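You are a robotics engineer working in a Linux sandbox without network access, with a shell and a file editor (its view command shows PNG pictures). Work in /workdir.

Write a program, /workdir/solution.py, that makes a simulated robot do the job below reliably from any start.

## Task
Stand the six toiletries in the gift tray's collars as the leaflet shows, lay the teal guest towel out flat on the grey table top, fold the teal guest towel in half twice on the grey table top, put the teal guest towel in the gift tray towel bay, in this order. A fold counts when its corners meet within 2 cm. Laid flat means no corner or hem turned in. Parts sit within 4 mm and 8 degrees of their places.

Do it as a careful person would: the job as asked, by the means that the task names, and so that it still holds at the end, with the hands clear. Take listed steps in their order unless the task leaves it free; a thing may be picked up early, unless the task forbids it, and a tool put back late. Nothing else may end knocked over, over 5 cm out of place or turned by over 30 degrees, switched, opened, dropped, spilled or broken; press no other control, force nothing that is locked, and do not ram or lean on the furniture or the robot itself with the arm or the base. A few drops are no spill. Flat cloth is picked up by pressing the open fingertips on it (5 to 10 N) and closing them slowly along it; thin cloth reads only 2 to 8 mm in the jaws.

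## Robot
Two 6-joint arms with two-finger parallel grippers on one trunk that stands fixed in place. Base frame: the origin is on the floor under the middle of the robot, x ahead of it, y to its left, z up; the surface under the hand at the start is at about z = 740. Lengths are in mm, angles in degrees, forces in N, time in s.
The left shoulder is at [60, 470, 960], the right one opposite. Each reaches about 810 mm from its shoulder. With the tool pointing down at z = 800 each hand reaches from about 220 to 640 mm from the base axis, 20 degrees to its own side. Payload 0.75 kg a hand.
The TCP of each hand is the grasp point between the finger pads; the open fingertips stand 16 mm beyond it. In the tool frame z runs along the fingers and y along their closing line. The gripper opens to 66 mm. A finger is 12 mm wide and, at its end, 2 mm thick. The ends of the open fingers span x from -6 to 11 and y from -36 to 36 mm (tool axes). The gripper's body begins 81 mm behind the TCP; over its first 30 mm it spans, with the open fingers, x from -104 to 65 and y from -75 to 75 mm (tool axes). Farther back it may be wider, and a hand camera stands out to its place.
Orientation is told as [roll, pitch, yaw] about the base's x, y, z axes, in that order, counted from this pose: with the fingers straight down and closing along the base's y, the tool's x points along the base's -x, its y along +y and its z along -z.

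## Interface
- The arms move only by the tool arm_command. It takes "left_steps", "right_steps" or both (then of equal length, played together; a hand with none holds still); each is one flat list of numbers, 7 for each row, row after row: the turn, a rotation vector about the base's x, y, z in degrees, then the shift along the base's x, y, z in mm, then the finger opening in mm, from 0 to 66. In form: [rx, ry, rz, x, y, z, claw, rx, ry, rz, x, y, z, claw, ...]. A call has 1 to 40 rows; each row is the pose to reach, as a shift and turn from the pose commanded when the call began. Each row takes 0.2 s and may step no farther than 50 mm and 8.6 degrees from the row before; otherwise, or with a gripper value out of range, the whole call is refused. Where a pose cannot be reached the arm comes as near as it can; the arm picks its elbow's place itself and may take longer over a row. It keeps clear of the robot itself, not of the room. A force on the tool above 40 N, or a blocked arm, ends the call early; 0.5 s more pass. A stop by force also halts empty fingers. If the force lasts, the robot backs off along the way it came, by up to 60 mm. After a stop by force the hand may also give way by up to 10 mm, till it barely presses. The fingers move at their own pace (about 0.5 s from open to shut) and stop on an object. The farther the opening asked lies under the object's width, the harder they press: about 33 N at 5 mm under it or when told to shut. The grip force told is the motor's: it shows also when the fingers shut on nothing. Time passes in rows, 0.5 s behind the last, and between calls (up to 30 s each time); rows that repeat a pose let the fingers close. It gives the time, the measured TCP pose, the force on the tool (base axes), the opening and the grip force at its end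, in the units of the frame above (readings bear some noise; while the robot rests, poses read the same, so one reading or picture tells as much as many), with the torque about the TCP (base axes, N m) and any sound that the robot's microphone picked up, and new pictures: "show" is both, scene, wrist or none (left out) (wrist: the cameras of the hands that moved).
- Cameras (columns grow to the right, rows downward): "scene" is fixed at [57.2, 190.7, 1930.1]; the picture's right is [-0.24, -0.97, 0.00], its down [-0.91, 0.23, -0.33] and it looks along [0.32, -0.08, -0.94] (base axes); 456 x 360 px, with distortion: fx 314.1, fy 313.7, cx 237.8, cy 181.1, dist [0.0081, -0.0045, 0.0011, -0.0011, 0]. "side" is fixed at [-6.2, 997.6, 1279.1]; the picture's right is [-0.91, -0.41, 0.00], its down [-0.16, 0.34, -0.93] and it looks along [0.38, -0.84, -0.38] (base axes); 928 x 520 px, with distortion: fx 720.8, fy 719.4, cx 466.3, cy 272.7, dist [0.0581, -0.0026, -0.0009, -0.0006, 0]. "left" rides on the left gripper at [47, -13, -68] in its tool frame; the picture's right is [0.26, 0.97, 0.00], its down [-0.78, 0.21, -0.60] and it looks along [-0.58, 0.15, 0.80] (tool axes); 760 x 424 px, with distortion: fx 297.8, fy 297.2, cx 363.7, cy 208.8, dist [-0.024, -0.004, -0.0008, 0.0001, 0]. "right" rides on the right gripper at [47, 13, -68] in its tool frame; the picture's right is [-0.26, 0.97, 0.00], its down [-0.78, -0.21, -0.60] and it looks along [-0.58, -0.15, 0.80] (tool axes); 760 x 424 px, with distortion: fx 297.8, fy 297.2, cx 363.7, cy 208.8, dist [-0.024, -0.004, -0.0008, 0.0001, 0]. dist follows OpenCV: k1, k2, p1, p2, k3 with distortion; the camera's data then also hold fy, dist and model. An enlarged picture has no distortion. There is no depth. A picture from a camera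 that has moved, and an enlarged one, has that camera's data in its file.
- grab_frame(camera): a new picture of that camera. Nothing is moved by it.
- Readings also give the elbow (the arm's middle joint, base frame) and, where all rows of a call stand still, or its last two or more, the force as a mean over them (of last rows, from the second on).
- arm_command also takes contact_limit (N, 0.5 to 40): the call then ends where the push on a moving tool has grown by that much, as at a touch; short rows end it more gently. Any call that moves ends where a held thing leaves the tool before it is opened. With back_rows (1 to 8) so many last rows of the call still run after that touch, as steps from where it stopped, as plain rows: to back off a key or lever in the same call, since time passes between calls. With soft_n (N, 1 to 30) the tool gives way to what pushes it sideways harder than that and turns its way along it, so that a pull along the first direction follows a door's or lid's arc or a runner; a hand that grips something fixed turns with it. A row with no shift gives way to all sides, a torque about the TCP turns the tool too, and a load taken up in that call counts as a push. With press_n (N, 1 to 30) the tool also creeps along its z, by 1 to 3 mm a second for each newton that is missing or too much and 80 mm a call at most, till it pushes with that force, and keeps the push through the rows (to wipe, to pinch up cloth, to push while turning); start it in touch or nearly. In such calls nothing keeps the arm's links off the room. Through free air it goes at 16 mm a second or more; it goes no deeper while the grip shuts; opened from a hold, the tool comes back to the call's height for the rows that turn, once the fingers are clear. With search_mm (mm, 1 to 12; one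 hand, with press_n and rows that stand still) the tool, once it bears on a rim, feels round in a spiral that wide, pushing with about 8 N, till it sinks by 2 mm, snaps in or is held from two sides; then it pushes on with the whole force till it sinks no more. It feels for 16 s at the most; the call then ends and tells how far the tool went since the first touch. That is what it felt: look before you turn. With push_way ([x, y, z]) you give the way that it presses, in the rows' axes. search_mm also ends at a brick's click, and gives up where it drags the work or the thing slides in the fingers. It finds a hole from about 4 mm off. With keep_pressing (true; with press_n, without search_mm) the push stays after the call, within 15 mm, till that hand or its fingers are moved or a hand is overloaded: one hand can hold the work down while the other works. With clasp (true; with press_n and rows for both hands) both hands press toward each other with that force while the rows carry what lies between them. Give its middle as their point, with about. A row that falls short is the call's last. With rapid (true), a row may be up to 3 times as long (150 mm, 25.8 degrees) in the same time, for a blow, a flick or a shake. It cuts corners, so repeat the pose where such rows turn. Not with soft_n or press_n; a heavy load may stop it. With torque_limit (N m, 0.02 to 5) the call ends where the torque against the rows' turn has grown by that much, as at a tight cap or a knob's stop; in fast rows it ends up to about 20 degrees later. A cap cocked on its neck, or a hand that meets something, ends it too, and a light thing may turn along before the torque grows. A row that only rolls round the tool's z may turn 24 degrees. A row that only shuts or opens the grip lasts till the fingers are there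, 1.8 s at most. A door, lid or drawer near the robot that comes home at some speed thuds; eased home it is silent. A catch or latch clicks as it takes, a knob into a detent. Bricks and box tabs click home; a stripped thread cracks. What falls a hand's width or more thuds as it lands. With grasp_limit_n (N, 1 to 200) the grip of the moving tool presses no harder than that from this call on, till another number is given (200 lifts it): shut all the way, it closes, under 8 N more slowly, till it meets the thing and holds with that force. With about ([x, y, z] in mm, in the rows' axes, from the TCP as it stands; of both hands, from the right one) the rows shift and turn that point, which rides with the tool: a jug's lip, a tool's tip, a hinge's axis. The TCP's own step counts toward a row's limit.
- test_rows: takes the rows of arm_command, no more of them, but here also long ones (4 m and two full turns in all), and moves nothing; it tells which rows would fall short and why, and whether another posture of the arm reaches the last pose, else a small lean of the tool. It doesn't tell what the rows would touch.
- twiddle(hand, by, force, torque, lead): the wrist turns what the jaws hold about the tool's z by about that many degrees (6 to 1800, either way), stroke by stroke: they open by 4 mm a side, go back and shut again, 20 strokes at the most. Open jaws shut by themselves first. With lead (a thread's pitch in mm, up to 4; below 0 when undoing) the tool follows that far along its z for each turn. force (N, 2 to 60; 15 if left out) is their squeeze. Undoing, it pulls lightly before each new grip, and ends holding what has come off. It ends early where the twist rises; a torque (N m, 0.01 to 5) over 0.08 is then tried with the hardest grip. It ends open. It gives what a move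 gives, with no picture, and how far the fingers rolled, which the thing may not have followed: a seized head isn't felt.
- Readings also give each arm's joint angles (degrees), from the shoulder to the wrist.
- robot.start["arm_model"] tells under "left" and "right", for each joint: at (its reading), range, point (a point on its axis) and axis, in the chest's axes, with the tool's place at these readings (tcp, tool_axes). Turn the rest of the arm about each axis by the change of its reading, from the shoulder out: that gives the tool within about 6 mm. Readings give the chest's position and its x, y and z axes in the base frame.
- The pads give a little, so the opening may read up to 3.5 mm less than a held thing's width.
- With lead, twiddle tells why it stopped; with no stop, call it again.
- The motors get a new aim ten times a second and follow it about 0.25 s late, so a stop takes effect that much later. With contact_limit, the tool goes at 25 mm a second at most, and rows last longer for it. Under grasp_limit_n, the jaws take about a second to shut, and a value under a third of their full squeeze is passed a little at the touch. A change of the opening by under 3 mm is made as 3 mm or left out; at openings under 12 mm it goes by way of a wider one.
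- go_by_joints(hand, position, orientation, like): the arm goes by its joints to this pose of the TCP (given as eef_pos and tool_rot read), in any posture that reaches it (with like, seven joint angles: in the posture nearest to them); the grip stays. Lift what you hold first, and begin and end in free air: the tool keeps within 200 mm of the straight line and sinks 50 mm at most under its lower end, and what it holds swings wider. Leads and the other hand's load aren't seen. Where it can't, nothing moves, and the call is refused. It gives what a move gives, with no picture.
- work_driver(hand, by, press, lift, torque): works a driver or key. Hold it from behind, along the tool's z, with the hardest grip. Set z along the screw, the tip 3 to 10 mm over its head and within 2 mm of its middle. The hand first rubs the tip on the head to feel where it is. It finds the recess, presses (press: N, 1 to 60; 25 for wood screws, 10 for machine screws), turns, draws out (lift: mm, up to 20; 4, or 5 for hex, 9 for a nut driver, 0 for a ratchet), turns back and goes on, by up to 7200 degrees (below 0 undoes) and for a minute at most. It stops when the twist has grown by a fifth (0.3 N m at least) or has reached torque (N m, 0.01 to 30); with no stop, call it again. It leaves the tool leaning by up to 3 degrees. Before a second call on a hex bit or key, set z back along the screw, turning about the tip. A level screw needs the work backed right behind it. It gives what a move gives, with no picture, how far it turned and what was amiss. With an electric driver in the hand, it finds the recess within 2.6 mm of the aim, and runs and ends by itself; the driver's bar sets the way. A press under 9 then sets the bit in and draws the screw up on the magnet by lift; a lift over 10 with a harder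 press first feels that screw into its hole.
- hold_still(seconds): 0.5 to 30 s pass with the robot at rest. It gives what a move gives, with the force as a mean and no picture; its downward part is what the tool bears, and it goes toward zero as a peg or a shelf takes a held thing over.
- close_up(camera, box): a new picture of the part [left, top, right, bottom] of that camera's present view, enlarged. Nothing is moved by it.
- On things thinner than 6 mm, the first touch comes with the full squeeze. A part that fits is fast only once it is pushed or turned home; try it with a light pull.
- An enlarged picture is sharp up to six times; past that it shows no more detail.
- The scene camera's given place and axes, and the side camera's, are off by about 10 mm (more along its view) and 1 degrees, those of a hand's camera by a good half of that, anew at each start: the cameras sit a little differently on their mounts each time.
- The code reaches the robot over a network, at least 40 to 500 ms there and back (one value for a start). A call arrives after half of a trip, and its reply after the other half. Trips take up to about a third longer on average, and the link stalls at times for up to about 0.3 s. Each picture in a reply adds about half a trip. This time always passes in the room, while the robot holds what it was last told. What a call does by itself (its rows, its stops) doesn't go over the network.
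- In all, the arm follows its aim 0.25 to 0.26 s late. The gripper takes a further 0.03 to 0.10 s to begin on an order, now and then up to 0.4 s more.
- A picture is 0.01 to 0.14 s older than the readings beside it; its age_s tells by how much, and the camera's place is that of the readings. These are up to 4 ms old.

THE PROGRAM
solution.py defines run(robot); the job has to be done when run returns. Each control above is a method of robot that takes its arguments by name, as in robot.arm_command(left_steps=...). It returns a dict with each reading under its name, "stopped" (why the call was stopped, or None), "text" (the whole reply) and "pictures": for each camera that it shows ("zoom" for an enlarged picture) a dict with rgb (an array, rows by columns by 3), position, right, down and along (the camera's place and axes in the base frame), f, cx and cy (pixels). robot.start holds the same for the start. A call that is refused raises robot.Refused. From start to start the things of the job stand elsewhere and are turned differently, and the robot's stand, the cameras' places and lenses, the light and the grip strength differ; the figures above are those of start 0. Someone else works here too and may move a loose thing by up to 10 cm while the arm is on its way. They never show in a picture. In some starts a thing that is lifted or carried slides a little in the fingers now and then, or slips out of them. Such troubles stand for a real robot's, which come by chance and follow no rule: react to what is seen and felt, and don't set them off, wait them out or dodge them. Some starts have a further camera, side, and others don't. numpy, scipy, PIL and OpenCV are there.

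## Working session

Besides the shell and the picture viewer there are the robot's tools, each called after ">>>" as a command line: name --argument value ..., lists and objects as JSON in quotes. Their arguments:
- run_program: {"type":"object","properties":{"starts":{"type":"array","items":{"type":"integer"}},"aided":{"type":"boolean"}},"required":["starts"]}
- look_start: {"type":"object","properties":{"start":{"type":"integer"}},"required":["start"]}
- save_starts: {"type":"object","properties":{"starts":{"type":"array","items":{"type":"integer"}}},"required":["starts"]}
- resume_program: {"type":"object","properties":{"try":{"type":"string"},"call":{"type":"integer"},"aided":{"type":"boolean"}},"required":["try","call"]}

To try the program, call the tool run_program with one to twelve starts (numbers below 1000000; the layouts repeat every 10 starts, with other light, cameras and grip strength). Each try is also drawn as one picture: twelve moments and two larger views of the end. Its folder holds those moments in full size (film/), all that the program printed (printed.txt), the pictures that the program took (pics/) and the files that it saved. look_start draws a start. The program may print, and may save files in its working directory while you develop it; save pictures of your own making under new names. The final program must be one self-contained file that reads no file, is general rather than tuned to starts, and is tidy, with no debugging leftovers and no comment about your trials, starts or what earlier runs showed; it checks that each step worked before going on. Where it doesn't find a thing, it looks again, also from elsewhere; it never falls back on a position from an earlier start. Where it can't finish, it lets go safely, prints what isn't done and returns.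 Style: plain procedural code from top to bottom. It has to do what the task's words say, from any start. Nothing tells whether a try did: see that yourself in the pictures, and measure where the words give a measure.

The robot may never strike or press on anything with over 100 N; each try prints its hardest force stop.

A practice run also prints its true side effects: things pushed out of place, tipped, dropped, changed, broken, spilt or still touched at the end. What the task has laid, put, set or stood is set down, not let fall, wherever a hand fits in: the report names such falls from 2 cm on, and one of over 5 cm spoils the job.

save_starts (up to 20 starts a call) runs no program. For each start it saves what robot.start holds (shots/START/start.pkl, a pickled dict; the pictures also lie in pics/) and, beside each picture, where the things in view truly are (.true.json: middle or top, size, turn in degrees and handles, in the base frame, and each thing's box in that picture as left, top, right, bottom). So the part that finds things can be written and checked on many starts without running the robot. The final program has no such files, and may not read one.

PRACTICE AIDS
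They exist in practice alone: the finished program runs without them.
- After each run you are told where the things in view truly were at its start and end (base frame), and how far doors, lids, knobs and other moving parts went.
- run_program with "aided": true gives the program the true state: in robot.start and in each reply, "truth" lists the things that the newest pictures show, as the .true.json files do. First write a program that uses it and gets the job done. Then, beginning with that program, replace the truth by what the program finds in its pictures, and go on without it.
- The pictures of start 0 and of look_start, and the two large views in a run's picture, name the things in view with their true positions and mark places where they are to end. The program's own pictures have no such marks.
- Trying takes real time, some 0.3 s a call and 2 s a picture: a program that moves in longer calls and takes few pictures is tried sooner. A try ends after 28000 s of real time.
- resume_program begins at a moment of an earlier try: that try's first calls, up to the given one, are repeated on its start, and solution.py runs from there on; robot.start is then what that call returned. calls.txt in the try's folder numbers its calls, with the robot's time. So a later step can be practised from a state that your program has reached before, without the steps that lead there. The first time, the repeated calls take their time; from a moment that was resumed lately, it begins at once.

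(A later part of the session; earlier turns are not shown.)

View /workdir/v/a.png

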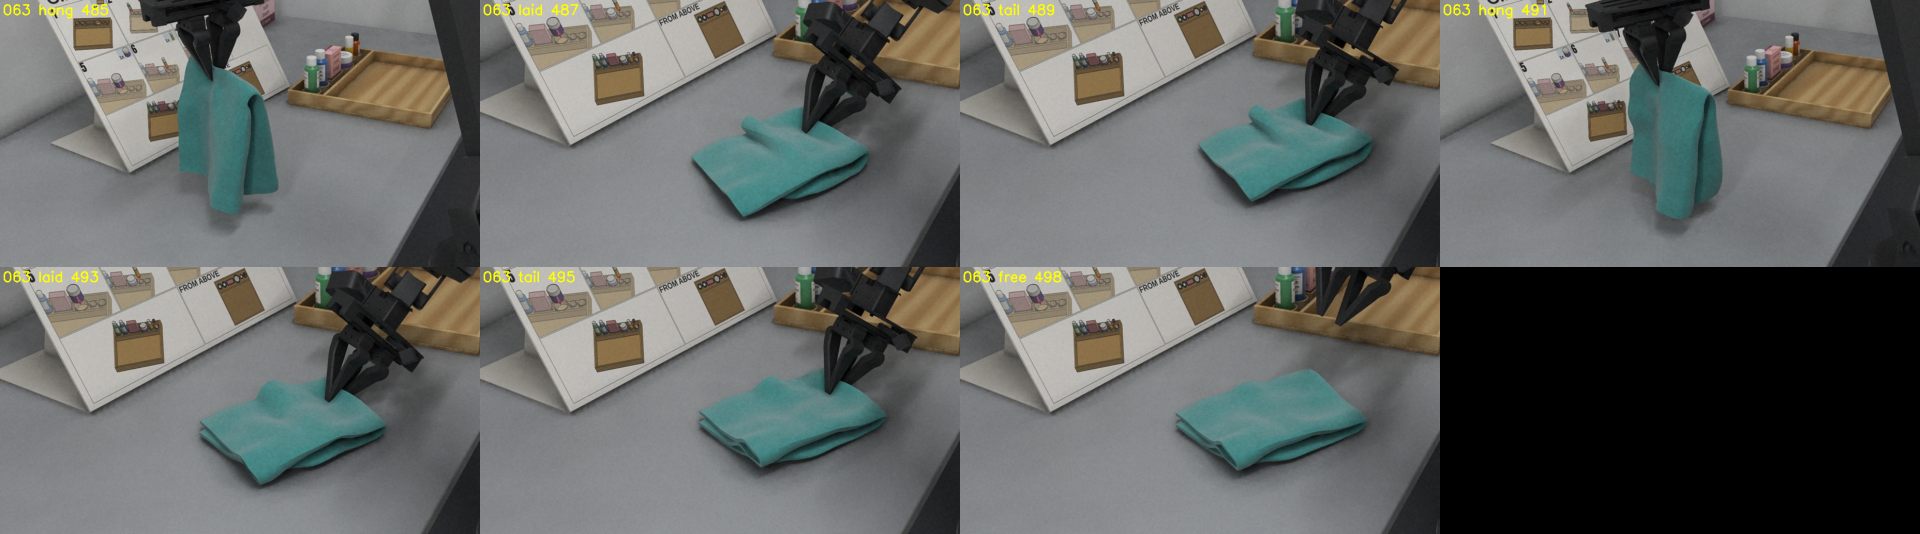

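```bash
cd /workdir && ls src exp && wc -l src/*.py && cat src/k_fold.py
```

```text
exp:
a.py
base.py
dev_tail.py
e1.py
e2.py
e3.py
e4.py
e5.py
e6.py
e7.py
e8.py
h2.py
hf.py
old_fold.py
p1.py
prm.py
w0.py
w1.py
w10.py
w11.py
w12.py
w13.py
w14.py
w15.py
w16.py
w2.py
w3.py
w4.py
w5.py
w6.py
w7.py
w8.py
w9.py
wrun.py

src:
a_motion.py
b_vision.py
c_tray.py
d_things.py
e_room.py
f_survey.py
g_items.py
h_cloth.py
i_hold.py
j_flat.py
k_fold.py
   268 src/a_motion.py
   268 src/b_vision.py
   116 src/c_tray.py
   246 src/d_things.py
   114 src/e_room.py
   149 src/f_survey.py
   423 src/g_items.py
   112 src/h_cloth.py
   239 src/i_hold.py
   175 src/j_flat.py
   236 src/k_fold.py
  2346 total


# ---------------------------------------------------------------- draping cloth that hangs by its crease

ALONG = block((0, 180), (0,), np.arange(-35, 43, 7))  # pinches whose fingers close along a hem
SQUARE_ON = block((-90, 90), (0,), (0, -10, 10))  # pinches whose fingers close across it
LEANS = [68, 60, 52, 44, 36, 28, 14, 0]


def COURSE(reach):
    return (-reach - 22, reach + 16), (-reach + 38, reach - 14), (-reach / 2 + 4, reach / 2 + 18), (-24, 32), (0, 14), (18, 40)


def can_be(hand, pose, points):
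    return slack(hand, pose) > 3 and trunk_gap(hand, pose) > 0 and clearance(pose, hand_boxes(None, 12), points) > 12


def drape_path(hand, pose, source, target, reach, points):
    """The poses in which a hand lifts cloth that reaches that far down from its crease in the frame source, draws
    it down along the x of the frame target till the crease lies at that frame's point, and then backs off. The more
    it leans, the less the plies slide on each other. Gives (cost, poses); the cost is infinite if it cannot follow."""
    point, axes = chain(inverse(source), pose)
    spin, course = wrap(bearing(target[1][:, 0]) - bearing(source[1][:, 0])), COURSE(reach)

    def stage(middle, lean, share=1.0):
        return chain((middle, turn(Z * spin * share) @ source[1]), (point, turn(Y * lean * share) @ axes))

    leans, middles = [], placed(target, np.insert(course, 1, 0, axis=1))
    for middle in middles[:-1]:
        leans.append(next((lean for lean in LEANS if can_be(hand, stage(middle, lean), points)), None))
        if leans[-1] is None:
            return np.inf, None
    lifted = raised(source, middles[0][2] + 20)[0]
    path = ([stage(lifted + share * (middles[0] + 20 * Z - lifted), leans[0], share) for share in np.linspace(0, 1, 5)]
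            + [stage(middle, lean) for middle, lean in zip(middles, leans + leans[-1:])])
    smooth = np.abs(np.diff([read_joints(hand, pose) for pose in path], axis=0)).max() < 75
    return LEANS[0] - np.mean(leans) if smooth and all(can_be(hand, pose, points) for pose in path[:5]) else np.inf, path


def plan_drape(poses, targets, reach):
    """For hands at these poses, the best of the (cost, frame) targets and the paths to it; None if there is none."""
    points, best = obstacles(heap=False), (np.inf, None)
    middle = np.mean([point for point, _ in poses.values()], axis=0)
    line = np.cross(Z, poses["left"][0] - poses["right"][0]) if len(poses) > 1 else next(iter(poses.values()))[1][:, 1]
    for cost, target in sorted(targets, key=lambda entry: entry[0]):
        for yaw in (bearing(line), bearing(-line)):
            spin, paths = abs(wrap(yaw - bearing(target[1][:, 0]))), {}
            total = cost + spin / 45 if len(poses) == 1 or spin < 60 else np.inf
            for hand in sorted(poses, reverse=True):
                if total < best[0]:
                    more, paths[hand] = drape_path(hand, poses[hand], (middle, turn(Z * yaw)), target, reach, points)
                    total += more
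            best = min(best, (total, (target, paths)), key=lambda entry: entry[0])
    return best[1]


def free_places(yaws, xs, ys, reach, half_width):
    """The frames, of these, at which cloth of that size can be drawn down on the bare table."""
    points = obstacles(heap=False)
    points, corners = points[points[:, 2] < TABLE + 45], block((-reach - 8, 10), (-half_width, half_width), (0,))
    frames = [level_pose(values) for values in block(xs, ys, yaws)]
    return [frame for frame in frames if placed(frame, corners)[:, 0].min() > S["table edge"] + 5
            and not (np.abs(placed(inverse(frame), points)[:, :2] + [reach / 2 + 8, 0]) < [reach / 2 + 32, half_width + 15]).all(1).any()]


def let_go(clear):
    """Open the leaning hands with their lower fingers at rest, and take them away by these poses."""
    ups = {hand: axes[:, 1] * np.sign(axes[2, 1]) for hand, (_, axes) in clear.items()}
    together(*({hand: shifted(hand, 3.7 * row * up) for hand, up in ups.items()} for row in range(1, 5)), widen=8)
    together(clear, {hand: raised(pose, TABLE + 110) for hand, pose in clear.items()}, pace=14)


def drape(target, paths, reach):
    """Follow the paths and let the crease go; tells whether the hands kept it till then."""
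    stages = [dict(zip(paths, poses)) for poses in zip(*paths.values())]
    together(*stages[:5], pace=20, rest=6)
    if not all(has_cloth(hand) for hand in paths):
        return False
    note('hangs')
    together(*stages[5:-1], pace=16)
    kept = all(has_cloth(hand) for hand in paths)
    note('laid')
    let_go(stages[-1])
    S["towel"] = at(placed(target, -reach / 2 * X), TABLE)
    note('free')
    return kept


# ---------------------------------------------------------------- folding

def midway(loop, hem):
    """The spot in the middle of a hem, known by that hem and both its corners."""
    point = (hem["ends"][0]["point"] + hem["ends"][1]["point"]) / 2
    spot = spot_on(loop, point, hem["inward"], int(hem["length"] / 4) + 20)
    return moved(spot, ((point - spot["point"]) @ hem["along"]) * hem["along"], hem["inward"])


def lopsided(hand, plies):
    """How much more of the cloth trails on one side of the raised pinch than on the other."""
    view, (tip, axes) = look(hand), hand_pose(hand)
    ways = np.arange(-220, 221, 2.0)
    points = at(tip, TABLE + PLY * plies) + np.outer(ways, unit(axes[:, 1] * [1, 1, 0]))
    cloth = ways[sample(tint(view["rgb"], TEAL, 2.0), project(view, points[None]))[0] > 0.035]
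    return (cloth.min(initial=0) + cloth.max(initial=0)) * unit(axes[:, 1] * [1, 1, 0])


def take_crease(poses, ends, gape, plies):
    """Look closely at each hand's two ends of the cloth, and pinch it up midway between them; tells whether it was caught."""
    goals, push = dict(poses), 4 + 3 * plies
    for hand in HANDS:
        S["arm"][hand]["claw"] = gape
        if hand not in poses:
            park(hand)
    for i in (0, 1):
        views = {hand: (point + 0.6 * axes[:, 1] * (axes[:, 1] @ (ends[hand][i]["point"] - point)) + 38 * Z, axes)
                 for hand, (point, axes) in poses.items()}
        if i:
            together(views, pace=30)
        for hand in poses:
            if not i:
                travel(hand, within_reach(hand, views[hand]), pace=42)
            seen = sight_vertex(hand, ends[hand][i], TABLE + PLY * (plies - 0.3))
            if seen is None:
                return False
            goals[hand] = goals[hand][0] + (seen - ends[hand][i]["point"]) / 2 + 1.5 * (plies - 1) * Z, goals[hand][1]
    together({hand: raised(goal, TABLE + 40) for hand, goal in goals.items()}, pace=30)
    come_down(goals, gape, plies, push)
    log('   goals',[(h[0],poses[h][0][:2].round(1).tolist(),g[0].round(1).tolist(),hand_pose(h)[0].round(1).tolist()) for h,g in goals.items()])
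    note('down')
    return gather({hand: 0 * X for hand in poses}, push)


def fold(poses, ends, gape, plies, targets, reach):
    """Lift the cloth by the line midway between its ends, so that the halves hang together, and draw it down at
    one of the targets. Gives that target, or None."""
    if not take_crease(poses, ends, gape, plies):
        return None
    poses = {hand: hand_pose(hand) for hand in poses}
    if len(poses) > 1:
        taut = 3 * unit(poses["left"][0] - poses["right"][0])
        poses = {hand: (point + SIDE[hand] * taut, axes) for hand, (point, axes) in poses.items()}
    note('pinched')
    together({hand: (point + 45 * Z, axes) for hand, (point, axes) in poses.items()}, pace=12)
    note('tent'); log('   lopsided',[(h[0],lopsided(h,plies)) for h in poses])
    plan = plan_drape(poses, targets, reach)
    log('   plan',plan and (plan[0][0],bearing(plan[0][1][:,0]),[[round(np.degrees(np.arcsin(abs(q[1][2,1])))) for q in p[5:10]] for p in plan[1].values()]))
    return plan[0] if plan and drape(*plan, reach) else None


def side_hold(loop, hems):
    """The poses in which the hands can pinch the middles of the left and the right hem."""
    found = two_pinches(dict(left=midway(loop, hems[3]), right=midway(loop, hems[1])), 18, ALONG)
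    return found and found[1]


def fold_once(loop, hems):
    """Fold the flat towel in half, its long hems on each other."""
    places = free_places((0, 170, 180, 190), np.arange(335, 456, 15), np.arange(35, 141, 15), 138, 178)
    targets = [(abs(wrap(bearing(axes[:, 0]), 180)) / 4 + length(point - [410, 110, TABLE]) / 30, (point, axes)) for point, axes in places]
    return fold(side_hold(loop, hems), dict(left=hems[3]["ends"], right=hems[1]["ends"][::-1]), 40.0, 1, targets, 138)


def scoops(spot):
    """The poses in which the right hand can take the folded towel by this spot on its crease, the best first."""
    for dip in DIPS:
        options = [(cost + 50 - dip, pose) for cost, pose in pinches("right", spot, BITE[0] - 8, SQUARE_ON, dip)]
        if options and pinches("right", spot, BITE[0] - 30, SQUARE_ON[::3], 17):
            return [(cost, (point, axes)) for cost, (point, axes) in options]
    return []


DIPS = [40, 33]
BITE = [42, 18]


def fold_again(loop, hems):
    """Fold the doubled towel end on end, and lay it with its crease where the right hand can take it."""
    ends, sides = [midway(loop, hem) for hem in hems[1::2]], [midway(loop, hem) for hem in hems[::2]]
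    along, middle = unit(ends[1]["point"] - ends[0]["point"]), (sides[0]["point"] + sides[1]["point"]) / 2
    middle += along * (((ends[0]["point"] + ends[1]["point"]) / 2 - middle) @ along)
    park("right")
    options = pinches("left", dict(point=middle, inward=np.cross(along, Z)), 0, ALONG)
    targets = []
    for point, axes in free_places(np.arange(180, 271, 15), np.arange(330, 431, 20), np.arange(20, 181, 20), 155, 80):
        costs = [min([cost for cost, _ in scoops(dict(point=point + shift, inward=-axes[:, 0]))] + [np.inf])
                 for shift in (12 * X + 12 * Y, -8 * X)]
        targets += [(max(costs) / 2, (point, axes))] * bool(max(costs) < np.inf)
    return options and fold(dict(left=options[0][1]), dict(left=ends), 60.0, 2, targets, 155)


# ---------------------------------------------------------------- into the tray

def scoop(spot):
    """Take all four plies by their crease. The hand rolls while it closes, so that the outer finger stays on the
    table and gets under them. Tells whether they were caught."""
    options = scoops(spot)
    if not options:
        return False
    bite, height = BITE
    axes = options[0][1][1]
    jaws = unit(axes[:, 1] * [1, 1, 0]) * np.sign(axes[:, 1] @ spot["inward"])
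    steepest = np.degrees(np.arcsin(abs(axes[2, 1])))

    def rolled(inner, width):
        dip, hinge = min(np.degrees(np.arcsin(height / width)), steepest), np.cross(jaws, Z)
        return inner - turn(hinge * dip) @ jaws * width / 2, turn(hinge * (dip - steepest)) @ axes

    point, start = rolled(spot["point"] + bite * spot["inward"] + height * Z, 62)
    if not touch_cloth(dict(right=(point - 7 * Z, start)), dict(right=spot), 62.0, 4):
        return False
    note('scoop down')
    inner = hand_pose("right")[0] + 31 * start[:, 1] * np.sign(start[:, 1] @ jaws)
    go("right", *(rolled(inner, width) for width in range(58, 25, -4)), widen=-4, press_n=8, push_way=[0, 0, -1])
    return gather(dict(right=jaws), 8)


def lay_in(way):
    """Draw the towel, which the right hand holds by its crease and which trails behind it from that bearing, along
    the table, over the tray's rim and into the towel bay."""
    point, axes = hand_pose("right")
    start = placed(inverse(S["tray"]), point)
    corners = [point + 8 * Z] + [placed(S["tray"], np.array([BAY, y, z])) for y, z in (
        (max(start[1] - 110, TRAY_HALF + 95), 22), (TRAY_HALF + 90, 22), (TRAY_HALF + 35, 52), (0, 50), (-50, 34), (-70, 24))]
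    tail, path = point - 105 * heading(way), []
    for first, last in zip(corners, corners[1:]):
        for spot in np.linspace(first, last, int(length(last - first) / 30) + 2)[1:]:
            tail = spot - 105 * heading(bearing(spot - tail))
            path.append(dict(right=(spot, turn(Z * wrap(bearing(spot - tail) - way)) @ axes)))
    pts=obstacles(heap=False); log('   plan',[(round(slack('right',p['right'])),round(trunk_gap('right',p['right'])),round(clearance(p['right'],hand_boxes(None,12),pts))) for p in path])
    together(dict(right=(corners[0], axes)), *path, pace=16)
    kept = has_cloth("right")
    note('laid')
    let_go(dict(right=raised(shifted("right", -10 * Y), TABLE + 50)))
    S["towel"] = at(placed(S["tray"], BAY * X), TABLE)
    note('free')
    return kept
```

```bash
cd /workdir && cat exp/w16.py && cat exp/h2.py && cat exp/dev_tail.py && cat mkp.sh && cat exp/w13.py && cat exp/e8.py
```

```text
def COURSE(r): return (-r-22,r+16),(-r+38,r-14),(-r/2-6,r/2+14),(-44,32),(-20,14),(20,14),(38,40)
def drape_path(hand, pose, source, target, reach, points):
    point, axes = chain(inverse(source), pose)
    spin, course = wrap(bearing(target[1][:, 0]) - bearing(source[1][:, 0])), COURSE(reach)
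    def stage(middle, lean, share=1.0):
        return chain((middle, turn(Z * spin * share) @ source[1]), (point, turn(Y * lean * share) @ axes))
    leans, middles = [], placed(target, np.insert(course, 1, 0, axis=1))
    for middle,cap in zip(middles[:-1],PRM['caps']):
        leans.append(next((lean for lean in [cap]+LEANS if lean<=cap and can_be(hand, stage(middle, lean), points)), None))
        if leans[-1] is None: return np.inf, None
    lifted = raised(source, middles[0][2] + 20)[0]
    path = ([stage(lifted + share * (middles[0] + 20 * Z - lifted), leans[0], share) for share in np.linspace(0, 1, 5)]
            + [stage(middle, lean) for middle, lean in zip(middles, leans + leans[-1:])])
    smooth = np.abs(np.diff([read_joints(hand, pose) for pose in path], axis=0)).max() < 75
    return 68 - max(leans[-2:]) if smooth and all(can_be(hand, pose, points) for pose in path[:5]) else np.inf, path
def report(tag,target,hand='left'):
    side(tag,((300,620),(-80,330),(TABLE,TABLE+(190 if 'hang' in tag else 80)))); C=placed(inverse(target),CC()); P=placed(inverse(target),hand_pose(hand)[0])
    o=[2,1,0,3] if target[1][1,0]<0 else [3,0,1,2]
    log('RES',tag,'ABCD',(C-P)[o].round().astype(int).tolist(),spreads().max().round(),opening(hand))
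def drape(target,paths,reach):
    st=[dict(zip(paths,p)) for p in zip(*paths.values())]
    for k in range(PRM['n']):
        together(*(st[:5] if k==0 else [st[7],st[4]]),pace=20,rest=6); report('hang',target)
        together(*st[5:-2],pace=PRM.get('pace',16)); report('laid',target)
        together(st[-2],pace=12); report('tail',target)
    let_go(st[-1]); report('free',target); return True
def fold_again(loop, hems):
    ends, sides = [midway(loop, hem) for hem in hems[1::2]], [midway(loop, hem) for hem in hems[::2]]
    along, middle = unit(ends[1]["point"] - ends[0]["point"]), (sides[0]["point"] + sides[1]["point"]) / 2
    middle += along * (((ends[0]["point"] + ends[1]["point"]) / 2 - middle) @ along)
    middle += PRM['offset']*unit(sides[1]["point"] - sides[0]["point"])
    park("right")
    options = pinches("left", dict(point=middle, inward=np.cross(along, Z)), 0, ALONG)
    return fold(dict(left=options[0][1]), dict(left=ends), PRM['gape'], 2, [(0,level_pose(PRM['target']))], 155)
def body(robot):
    spy_cloth(); log(PRM)
    views=[look(h) for h in HANDS]; loop=outline_of(towel_map(views,TABLE+PLY/2,2.0),MAP_LOW,2.0); hems=oblong(loop)
    fold_again(loop,hems)
def run(robot):
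    robot=Proxy(robot); resume(robot)
    try: body(robot)
    except Exception: log(traceback.format_exc()); print('failed')
    log('END',robot.n); dump(); save_state('state.pkl')
def CC(): return tc(False)[S['order']]
def spreads():
    C=tc(False)[:,:2]; d=np.linalg.norm(C[:,None]-C,axis=2); return d
def rel(frame):
    C=placed(inverse(frame),CC())[:,:2]; return [spreads().max().round(1),(C-C.mean(0)).round().astype(int).tolist()]
PICS=[None]
def note(tag):
    if PICS[0] and re.search(PICS[0],tag): 
        c=hand_pose('right' if tag.startswith(('sc','ov')) or not (has_cloth('left') or S['arm']['left']['claw']<40) else 'left')[0]; side(tag,((c[0]-130,c[0]+150),(c[1]-150,c[1]+150),(TABLE,TABLE+150)))
    else: tc()
    C=CC(); log('   ST',tag,[(h[0],hand_pose(h)[0].round().tolist(),opening(h)) for h in HANDS],C.round().astype(int).tolist(),'top',true('towel')['top_z'])
import re
def crease_of(loop,frame):
    hems=[h for h in hems_of(loop) if h['inward']@frame[1][:,0]<-0.9]
    return hems and midway(loop,hems[0])
def folds(loop,hems):
    C=tc(); S['order']=[np.linalg.norm(C-h['ends'][0]['point'],axis=1).argmin() for h in hems]
    frame=fold_once(loop,hems)
    if not frame: log('RES1 failed'); return
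    C=placed(inverse(frame),CC())[:,:2]; s=np.sign(frame[1][0,0]); log('RES1 bottom-top',s*(C[3]-C[0]),s*(C[2]-C[1]))
    loop=survey_towel()[1]; hems=oblong(loop)
    if not hems: log('no oblong'); return
    frame=fold_again(loop,hems)
    if not frame: log('RES2 failed'); return
    log('RES2',*rel(frame))
    loop=survey_towel()[1]; spot=crease_of(loop,frame); S['frame']=frame
    if not spot or not scoop(spot): log('RES3 not scooped'); return
    note('scooped')
    ok=lay_in(bearing(-spot["inward"])); log('RES3',ok,*rel((S['tray'][0],turn(-90*Z)@S['tray'][1])),placed(inverse(S['tray']),np.array(true('towel')['centre'])))


# ======== development only
import pickle, time, traceback, sys
np.set_printoptions(suppress=True, linewidth=200, precision=1)
TRUE = {}
NAMES={'bath foam':'small bath foam bottle','soap':'rose soap carton','shower gel':'small shower gel bottle','bath oil':'bath oil vial','lip balm':'lip balm stick','body butter':'body butter jar','towel':'teal guest towel','tray':'gift tray','leaflet':'gift set leaflet'}
def log(*a):
    with open('log.txt','a') as f: f.write(' '.join(str(x) for x in a)+'\n')
def true(name): return TRUE.get(NAMES.get(name,name))
class Proxy:
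    def __init__(s,robot):
        s.r=robot; s.start=robot.start; s.Refused=robot.Refused; s.n=0; s.t0=time.time(); s.note(robot.start)
    def note(s,r):
        for t in r.get('truth') or []: TRUE[t['name']]=t
    def __getattr__(s,k):
        def call(**a):
            r=getattr(s.r,k)(**a); s.n+=1; s.note(r)
            f=sys._getframe(1); chain_=[]
            while f and len(chain_)<5 and f.f_code.co_name!='run': chain_.append(f.f_code.co_name); f=f.f_back
            who='<'.join(c for c in chain_ if c not in('command','go','<dictcomp>','<listcomp>'))
            if k=='arm_command':
                S['reply']=r
                log(f"#{s.n} t={r['time']:.0f} real={time.time()-s.t0:.0f} {who}",*[f"{h[0]} n={len(a[h+'_steps'])//7} {hand_pose(h)[0]} F={force(h)} o={opening(h)} g={r[h+'_grip_force']}" for h in HANDS if h+'_steps' in a],{x:y for x,y in a.items() if 'steps' not in x} or '',r['stopped'] or '',[l[:200] for l in r['text'].splitlines() if 'short' in l] or '',[l for l in r['text'].splitlines() if 'sound' in l.lower() or 'heard' in l.lower()] or '')
            else: log(f"#{s.n} {k} {a.get('camera','')} {who}")
            return r
        return call
KEEP=[]
def keep(tag,view,**more):
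    KEEP.append(dict({k:v for k,v in view.items() if k not in('rgb','raw')},tag=tag,u8=np.clip(view['raw'],0,255).astype(np.uint8),truth=dict(TRUE),n=S['robot'].n,**more))
def dump():
    pickle.dump((KEEP,{k:v for k,v in S.items() if k not in('robot','reply')}),open('keep.pkl','wb'))
def save_state(name):
    pickle.dump(dict({k:v for k,v in S.items() if k not in('robot','reply')},reply={k:v for k,v in S['reply'].items() if k!='pictures'}),open(name,'wb'))
def tpose(name):
    t=true(name); return np.r_[t['centre'],t['yaw'],t['tilt']] if t else None
def spy():
    G=globals(); fi,ft=fit_item,fit_tray
    def fit_item_(view,name,guess,doubt,spread,hidden=False):
        p,share=fi(view,name,guess,doubt,spread,hidden); who=sys._getframe(1).f_code.co_name
        if who not in('recognise','<listcomp>'):
            t=tpose(name)
            log(f'   fit {name} {who} share={share:.2f} step={step_between(guess,p)} mid={middle_of(name,p)} tilt={np.degrees(np.arccos(min(1,p[1][2,2]))):.1f} true={t}')
            keep(who,view,item=name,guess=guess,fit=p,share=share,held=dict(S['held']),tray=S['tray'],items=dict(S['item']),args=(doubt,spread))
        return p,share
    def fit_tray_(view,guess,doubt,hidden=False):
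        r=ft(view,guess,doubt,hidden); who=sys._getframe(1).f_code.co_name
        if who=='follow_tray': log(f'   tray share={r[1]:.2f} step={step_between(guess,r[0])} at={r[0][0]} {turn_of(r[0][1])} true={tpose("tray")}')
        return r
    tf=track_face
    def track_face_(view,name,guess,face,hand_at):
        p,m=tf(view,name,guess,face,hand_at); t=tpose(name); tt=true('tray')
        rel=placed(inverse(S['tray']),middle_of(name,p))-placed(inverse((at(tt['centre'],TABLE),turn(Z*(tt['yaw']+90)))),t[:3])
        log(f'   track {name} match={m:.2f} step={step_between(guess,p)} err_rel_tray={rel} true={t}')
        keep('track',view,item=name,guess=guess,fit=p,share=m,held=dict(S['held']),tray=S['tray'],items=dict(S['item']),face=face)
        return p,m
    G['fit_item'],G['fit_tray'],G['track_face']=fit_item_,fit_tray_,track_face_
def begin(robot):
    set_up_arms(robot); set_up_cameras(robot)
    S.update(leaflet=None,item={},heap=np.empty((0,3)),packed=[],collar={n:n for n in ITEMS}); S['ruled out']=[]; S['failed poses']=[]; S['misses']=[]
    learn_balance(view_of('scene',robot.start['pictures']['scene']))
    learn_the_rig()
    log('tray',S['tray'][0],tpose('tray'))
    for h in HANDS: log(h,S['arm'][h]['offsets'],S['camera'][h]['error'])
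    take_stock()
    try: read_leaflet(); log('COLLAR',S['collar'],S['robot'].n)
    except GiveUp: log('COLLAR unread')
    log('leaflet',S['leaflet'] and (placed(S['leaflet'],96.5*X),bearing(S['leaflet'][1][:,0])-90),tpose('leaflet'))
    for n,p in S['item'].items(): log(n,middle_of(n,p),round(bearing(p[1][:,0])),standing(p),tpose(n))
import glob
def resume(robot):
    r=robot.start
    for f in sorted(glob.glob('/workdir/runs/*/state*.pkl'),reverse=True):
        try: s=pickle.load(open(f,'rb'))
        except Exception: continue
        p=s.get('reply',{})
        if abs(p.get('time',-9)-r['time'])<1.2 and all(length(np.array(p[h+'_eef_pos'])-r.get(h+'_eef_pos',p[h+'_eef_pos']))<3 for h in HANDS):
            S.update(s); S.update(robot=robot,reply=r if 'left_eef_pos' in r else p); robot.n=s.get('calls',0) or int(open(f.rsplit('/',1)[0]+'/calls.txt').read().splitlines()[-1].split()[0]); log('resumed',f); return
    raise RuntimeError('no state')
def mark(tag=''):
    S['calls']=S['robot'].n; save_state(f'state_{S["calls"]}.pkl'); log('MARK',tag,S['calls'])
def tc(fresh=True):
    if fresh: S['robot'].grab_frame(camera='scene')
    t=true('towel'); return np.array(t['own_corners'],float)
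def snap(tag,cam='scene'):
    v=look(cam,block((170,640),(-260,330),(TABLE,)) if cam=='scene' else None); keep(tag,v); t=true('towel')
    log('SNAP',tag,np.array(t['own_corners']).round().astype(int).tolist(),'open',t.get('lies_open'),'top',t.get('top_z')); return v
def side(tag,box=((180,560),(-80,330),(TABLE,TABLE+140))):
    if 'side' not in S['camera']:
        p=S['robot'].grab_frame(camera='side')['pictures']['side']
        S['camera']['side']=dict(given=camera_pose(p),error=np.zeros(6),lens=lens_of(p),balance=np.ones(3))
    v=look('side',block(*box)); keep(tag,v); t=true('towel')
    log('SNAP',tag,np.array(t['own_corners']).round().astype(int).tolist(),'open',t.get('lies_open'),'top',t.get('top_z')); return v
def shown(tag,views,loop):
    if not views: log("SHOW none"); return
    t=true('towel'); C=np.array(t['own_corners'],float); V=vertices(loop)
    KEEP.append(dict(tag=tag,map=[np.nan_to_num(from_above(v,np.where(behind_fingers(v)[...,None],np.float32(0),v['rgb']),(130,-330),(700,370),TABLE+3,1.5)).clip(0,255).astype(np.uint8) for v in views],loop=loop,V=V,C=C,n=S['robot'].n,towel=S['towel'],views=[dict({k:x for k,x in v.items() if k not in('rgb','raw')},u8=np.clip(v['raw'],0,255).astype(np.uint8)) for v in views]))
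    log('SHOW',tag,C.round().astype(int).tolist(),'open',t.get('lies_open'),'top',t.get('top_z'),'hems',[(round(h['length']),round(h['bulge'])) for h in hems_of(loop)])
def show(tag):
    views,loop=survey_towel(); KEEP[-1]['tag']=tag; return views,loop,vertices(loop)
def spy_cloth():
    G=globals(); sv=sight_vertex; lk=look; last={}; S.setdefault('laid',0)
    def look_(*a): last['v']=lk(*a); return last['v']
    def sight_vertex_(hand,vertex,*a):
        p=sv(hand,vertex,*a); C=tc(False); log('   sight',hand,vertex['point'],'->',p,'true',C[np.linalg.norm(C-vertex['point'],axis=1).argmin()])
        if CLOSE: keep('sight',last['v'],sets=[((vertex['point'] if p is None else p)+vertex['rim']+3*Z,(0,255,255))])
        return p
    su,pn,hg,tt,la=survey_towel,pinch,hang,take_tail,lift_abreast
    def survey_(*a):
        r=su(*a); shown('',*r); mark(); return r
    def pinch_0(goals,*a):
        log('   hold',[(h[0],p[0][:2].round().tolist(),round(bearing(-p[1][:,0])),round(np.degrees(np.arccos(-p[1][2,2])))) for h,p in goals.items()])
        if KEEP and 'map' in KEEP[-1] and 'hold' not in KEEP[-1]: KEEP[-1]['hold']=[p[0] for p in goals.values()]; KEEP[-1]['who']=[h[0].upper() for h in goals]
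        return pn(goals,*a)
    def hang_(hand):
        r=hg(hand); C=tc(False); p=hand_pose(hand)[0]; keep('hang %d'%r,last['v'])
        log('   hang',hand,r,'true',round(p[2]-C[:,2].min()),'from corners',np.linalg.norm(C-p,axis=1).round(),opening(hand)); return r
    def take_tail_(hand):
        v=lk(hand); keep('tail',v); return tt(hand)
    def lift_(*a):
        r=la(*a); C=tc(); log('   lifted',a,r,[np.linalg.norm(C-hand_pose(h)[0],axis=1).round().tolist() for h in HANDS]); return r
    G['look'],G['sight_vertex'],G['survey_towel'],G['pinch'],G['hang'],G['take_tail'],G['lift_abreast']=look_,sight_vertex_,survey_,pinch_0,hang_,take_tail_,lift_
CLOSE=False
#!/bin/bash
echo "PRM=dict($2)" > exp/prm.py; python3 mk.py exp/h2.py exp/prm.py exp/$1.py
def body(robot):
    spy_cloth(); PICS[0]='hangs|laid|free|scoop'
    views=[look(h) for h in HANDS]; loop=outline_of(towel_map(views,TABLE+PLY/2,2.0),MAP_LOW,2.0); hems=oblong(loop)
    folds(loop,hems)
def run(robot):
    robot=Proxy(robot); resume(robot)
    try: body(robot)
    except Exception: log(traceback.format_exc()); print('failed')
    log('END',robot.n); dump(); save_state('state.pkl')
def spreads():
    C=tc(False)[:,:2]; d=np.linalg.norm(C[:,None]-C,axis=2); return d
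class Late(Exception): pass
def elapsed(): return time.time()-S['robot'].t0
def shot(tag,hand,c,**more):
    keep(tag,look(hand,c+block((-30,65),(-65*SIDE[hand],30*SIDE[hand]),(0,25))),corner=c,shot=True,order=S.get('order'),**more)
def CC(): return tc(False)[S['order']]
def view_corners(tag,corners,high=False):
    for h,c in corners.items():
        S['arm'][h]['claw']=0.0
        if length(hand_pose(h)[0]-beside(h,c)[0])>130: travel(h,beside(h,c),pace=42)
    far={h:[beside(h,c)] for h,c in corners.items() if length(hand_pose(h)[0]-beside(h,c)[0])>12}
    if far: move({h:[raised(hand_pose(h),TABLE+45)]+p for h,p in far.items()},pace=30)
    for h,c in corners.items(): shot(tag,h,c)
    if high:
        move({h:[shifted(h,np.array([25,-35*SIDE[h],50]))] for h in corners},pace=30)
        for h,c in corners.items(): shot(tag+'hi',h,c)
def nudge(tag,tops,shifts,plies,rng):
    gape=float(rng.choice([0,30])); push=float(rng.choice([1.5,3,6])); inset=float(rng.choice([22,32]))
    pts=obstacles(); C0=CC()
    goals={h:leaning(h,np.array([max(p[0]+inset,228),p[1]-SIDE[h]*(inset+gape/2),TABLE+PLY*plies]),0,pts) for h,p in tops.items()}
    come_down(goals,gape,plies,push)
    a={h:hand_pose(h)[0] for h in tops}
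    for h in tops: shot(tag+'p0',h,at(tops[h],TABLE))
    C1=CC()
    move({h:[shifted(h,at(shifts[h],0))] for h in tops},pace=4,rest=1,press_n=push,push_way=[0,0,-1])
    b={h:hand_pose(h)[0] for h in tops}; F={h:force(h) for h in tops}
    tc(); C2=CC()
    together({h:shifted(h,(TABLE+48-hand_pose(h)[0][2])*Z) for h in tops},pace=10)
    return dict(tag=tag,gape=gape,push=push,inset=inset,shifts=shifts,a=a,b=b,F=F,C0=C0,C1=C1,C2=C2,tops=tops)
def note(N):
    N['C3']=CC(); KEEP.append(dict(tag='nudge',N=N))
    for h in N['a']:
        log('NUDGE',N['tag'],h,N['gape'],N['push'],N['inset'],'want',N['shifts'][h][:2],'hand',(N['b'][h]-N['a'][h])[:2],'z',N['a'][h][2].round(),'moved',(N['C3']-N['C0'])[:,:2].round().astype(int).tolist())
def spy_folds():
    G=globals(); pn,rl,ga,sv=pinch,release,gather,survey_towel
    def pinch_(*a):
        r=pn(*a); log('   bites',r and [b[:2] for b in r.values()],[opening(h) for h in a[0]],'PINCH',len(a[0]),a[2:],bool(r),sys._getframe(1).f_code.co_name); return r
    def gather_(s,p):
        g=S['arm'][next(iter(s))]['claw']; r=ga(s,p); log('   GATHER',sys._getframe(1).f_code.co_name,g,p,r,[(h[0],opening(h)) for h in s]); return r
    def release_(w,*a,**k):
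        if sys._getframe(1).f_code.co_name in('fold_over','lay_in'): tc(); log('   landed',[(hand_pose(h)[0].round().tolist(),opening(h)) for h in w],CC().round().astype(int).tolist())
        rl(w,*a,**k)
    def survey_():
        if elapsed()>LIMIT+420: raise Late()
        return sv()
    G['pinch'],G['release'],G['gather'],G['survey_towel']=pinch_,release_,gather_,survey_
LIMIT=3500
def rel(): C=CC()[:,:2]; return [spreads().max().round(),C[2]-C[1],C[3]-C[1],C[0]-C[1]]
def towel_trial():
    rng=np.random.default_rng(int(S['tray'][0][1]**2*7)%1000); y,near=S['place']
    for cycle in range(12):
        t0=time.time(); n0=S['robot'].n
        log('===== flatten'); hems=lay_flat(); C=tc(False); dump()
        order=S['order']=[np.linalg.norm(C-h['ends'][0]['point'],axis=1).argmin() for h in hems]
        log('RES0',S['robot'].n-n0,round(time.time()-t0),true('towel').get('lies_open'),C[order].round().astype(int).tolist())
        corners=dict(zip(HANDS,[e['point'] for e in hems[0]['ends']]))
        view_corners('f0',corners)
        ALLOW[0]=rng.choice([4,10])*X-4*Y; ALLOW[1]=3*X-19*Y
        log('===== fold 1')
        if not fold_once(hems): continue
        view_corners('f1',corners,True); C=CC()[:,:2]
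        log('RES1',ALLOW[0],C[3]-C[0],C[2]-C[1])
        if max(length(C[3]-C[0]),length(C[2]-C[1]))>70: continue
        for rnd in range(4):
            C=CC(); err=dict(left=C[0]-4*Y-C[3],right=C[1]-C[2])
            if rnd==1: err={h:e+np.array([rng.uniform(-12,14),rng.uniform(-10,10),0]) for h,e in err.items()}
            if rnd==3 and max(length(e[:2]) for e in err.values())<5: break
            N=nudge('n1',dict(left=C[3],right=C[2]),err,2,rng)
            view_corners('f1n',corners); note(N)
        loop=survey_towel()[1]; hems=oblong(loop); C=CC()[:,:2]; KEEP[-1].update(tag='F1',order=order)
        log('RES1N',C[3]-C[0],C[2]-C[1],hems and [round(h['length']) for h in hems])
        if not hems or area_of(loop)>0.6: continue
        log('===== fold 2')
        if not fold_again(loop,hems): continue
        corners=dict(right=hems[0]['ends'][1]['point']); park('left')
        view_corners('f2',corners,True); log('RES2',*rel()); dump()
        if spreads().max()>80: continue
        for rnd in range(3):
            C=CC(); err=dict(right=(C[1]+C[2])/2+3*Y-C[0])
            if rnd==1: err={h:e+np.array([rng.uniform(-12,12),rng.uniform(-10,12),0]) for h,e in err.items()}
            N=nudge('n2',dict(right=C[0]),err,4,rng)
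            view_corners('f2n',corners); note(N)
        log('RES2N',*rel())
        for k in range(5):
            loop=survey_towel()[1]; hems=oblong(loop); KEEP[-1].update(tag='F2',order=order)
            if not hems:
                H=[h for h in hems_of(loop) if h['inward'][1]>0.8]
                if not H or area_of(loop)>0.35: break
                hems=[None,H[0]]
            last=k==4 or elapsed()>LIMIT
            how=dict(bite=rng.choice([42,50]),height=rng.choice([13,18,22]),askew=rng.choice([-20,-35])); COMB[0]=rng.choice([0,20])
            log('===== carry',how,COMB[0]); before=rel()
            if not scoop(hems[1],**how): log('RES3 none'); continue
            tc(); log('   scooped',opening('right'),*rel(),CC()[:,2])
            frame=(lambda: S['tray']) if last else (lambda: (np.array([near+85-BAY,y-80,TABLE-TRAY_FLOOR]),np.eye(3)))
            sw=sweep; first=[1]
            def sweep_(*a,**k):
                sw(*a,**k)
                if first: first.pop(); tc(); log('   hangs',opening('right'),np.linalg.norm(CC()-hand_pose('right')[0],axis=1).round())
            globals()['sweep']=sweep_
            lay_in(frame,wrap(bearing(frame()[1][:,0])-bearing(hems[1]['along'])),last)
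            globals()['sweep']=sw
            c=at(placed(frame(),np.array([BAY-73,-88,0])),TABLE)
            if last:
                S['arm']['right']['claw']=0.0; go('right',raised(hand_pose('right'),TABLE+110))
                go('right',(beside('right',c)[0]+55*Z,beside('right',c)[1])); shot('bay','right',c,tray=S['tray'])
            else: view_corners('f3',dict(right=c))
            log('RES3',how,COMB[0],*before,'->',*rel(),np.array(true('towel')['centre'])-placed(frame(),BAY*X),last)
            if last:
                travel('right',pose_to_see('right',placed(S['tray'],-35*X),attitude(0,-20),330),pace=40); keep('bayall',look('right',tray_points()),tray=S['tray'],order=order); park('right'); return
            if spreads().max()>90: break
        if elapsed()>LIMIT-600: return
def run(robot):
    robot=Proxy(robot)
    try:
        begin(robot); S['towel']=at(S['heap'].mean(0),TABLE); S['dice']=np.random.default_rng(0)
        S['table edge']=S['tray'][0][0]-TRAY_HALF-45
        for n in ITEMS:
            log('=====',n); pack(n)
        S['heap']=np.empty((0,3)); park('left'); choose_place(); log('PLACE',S['place']); spy_cloth(); spy_folds()
        towel_trial()
    except Late: log('LATE')
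    except Exception: log(traceback.format_exc()); print('failed')
    log('END',robot.n); dump(); save_state('state.pkl')
```

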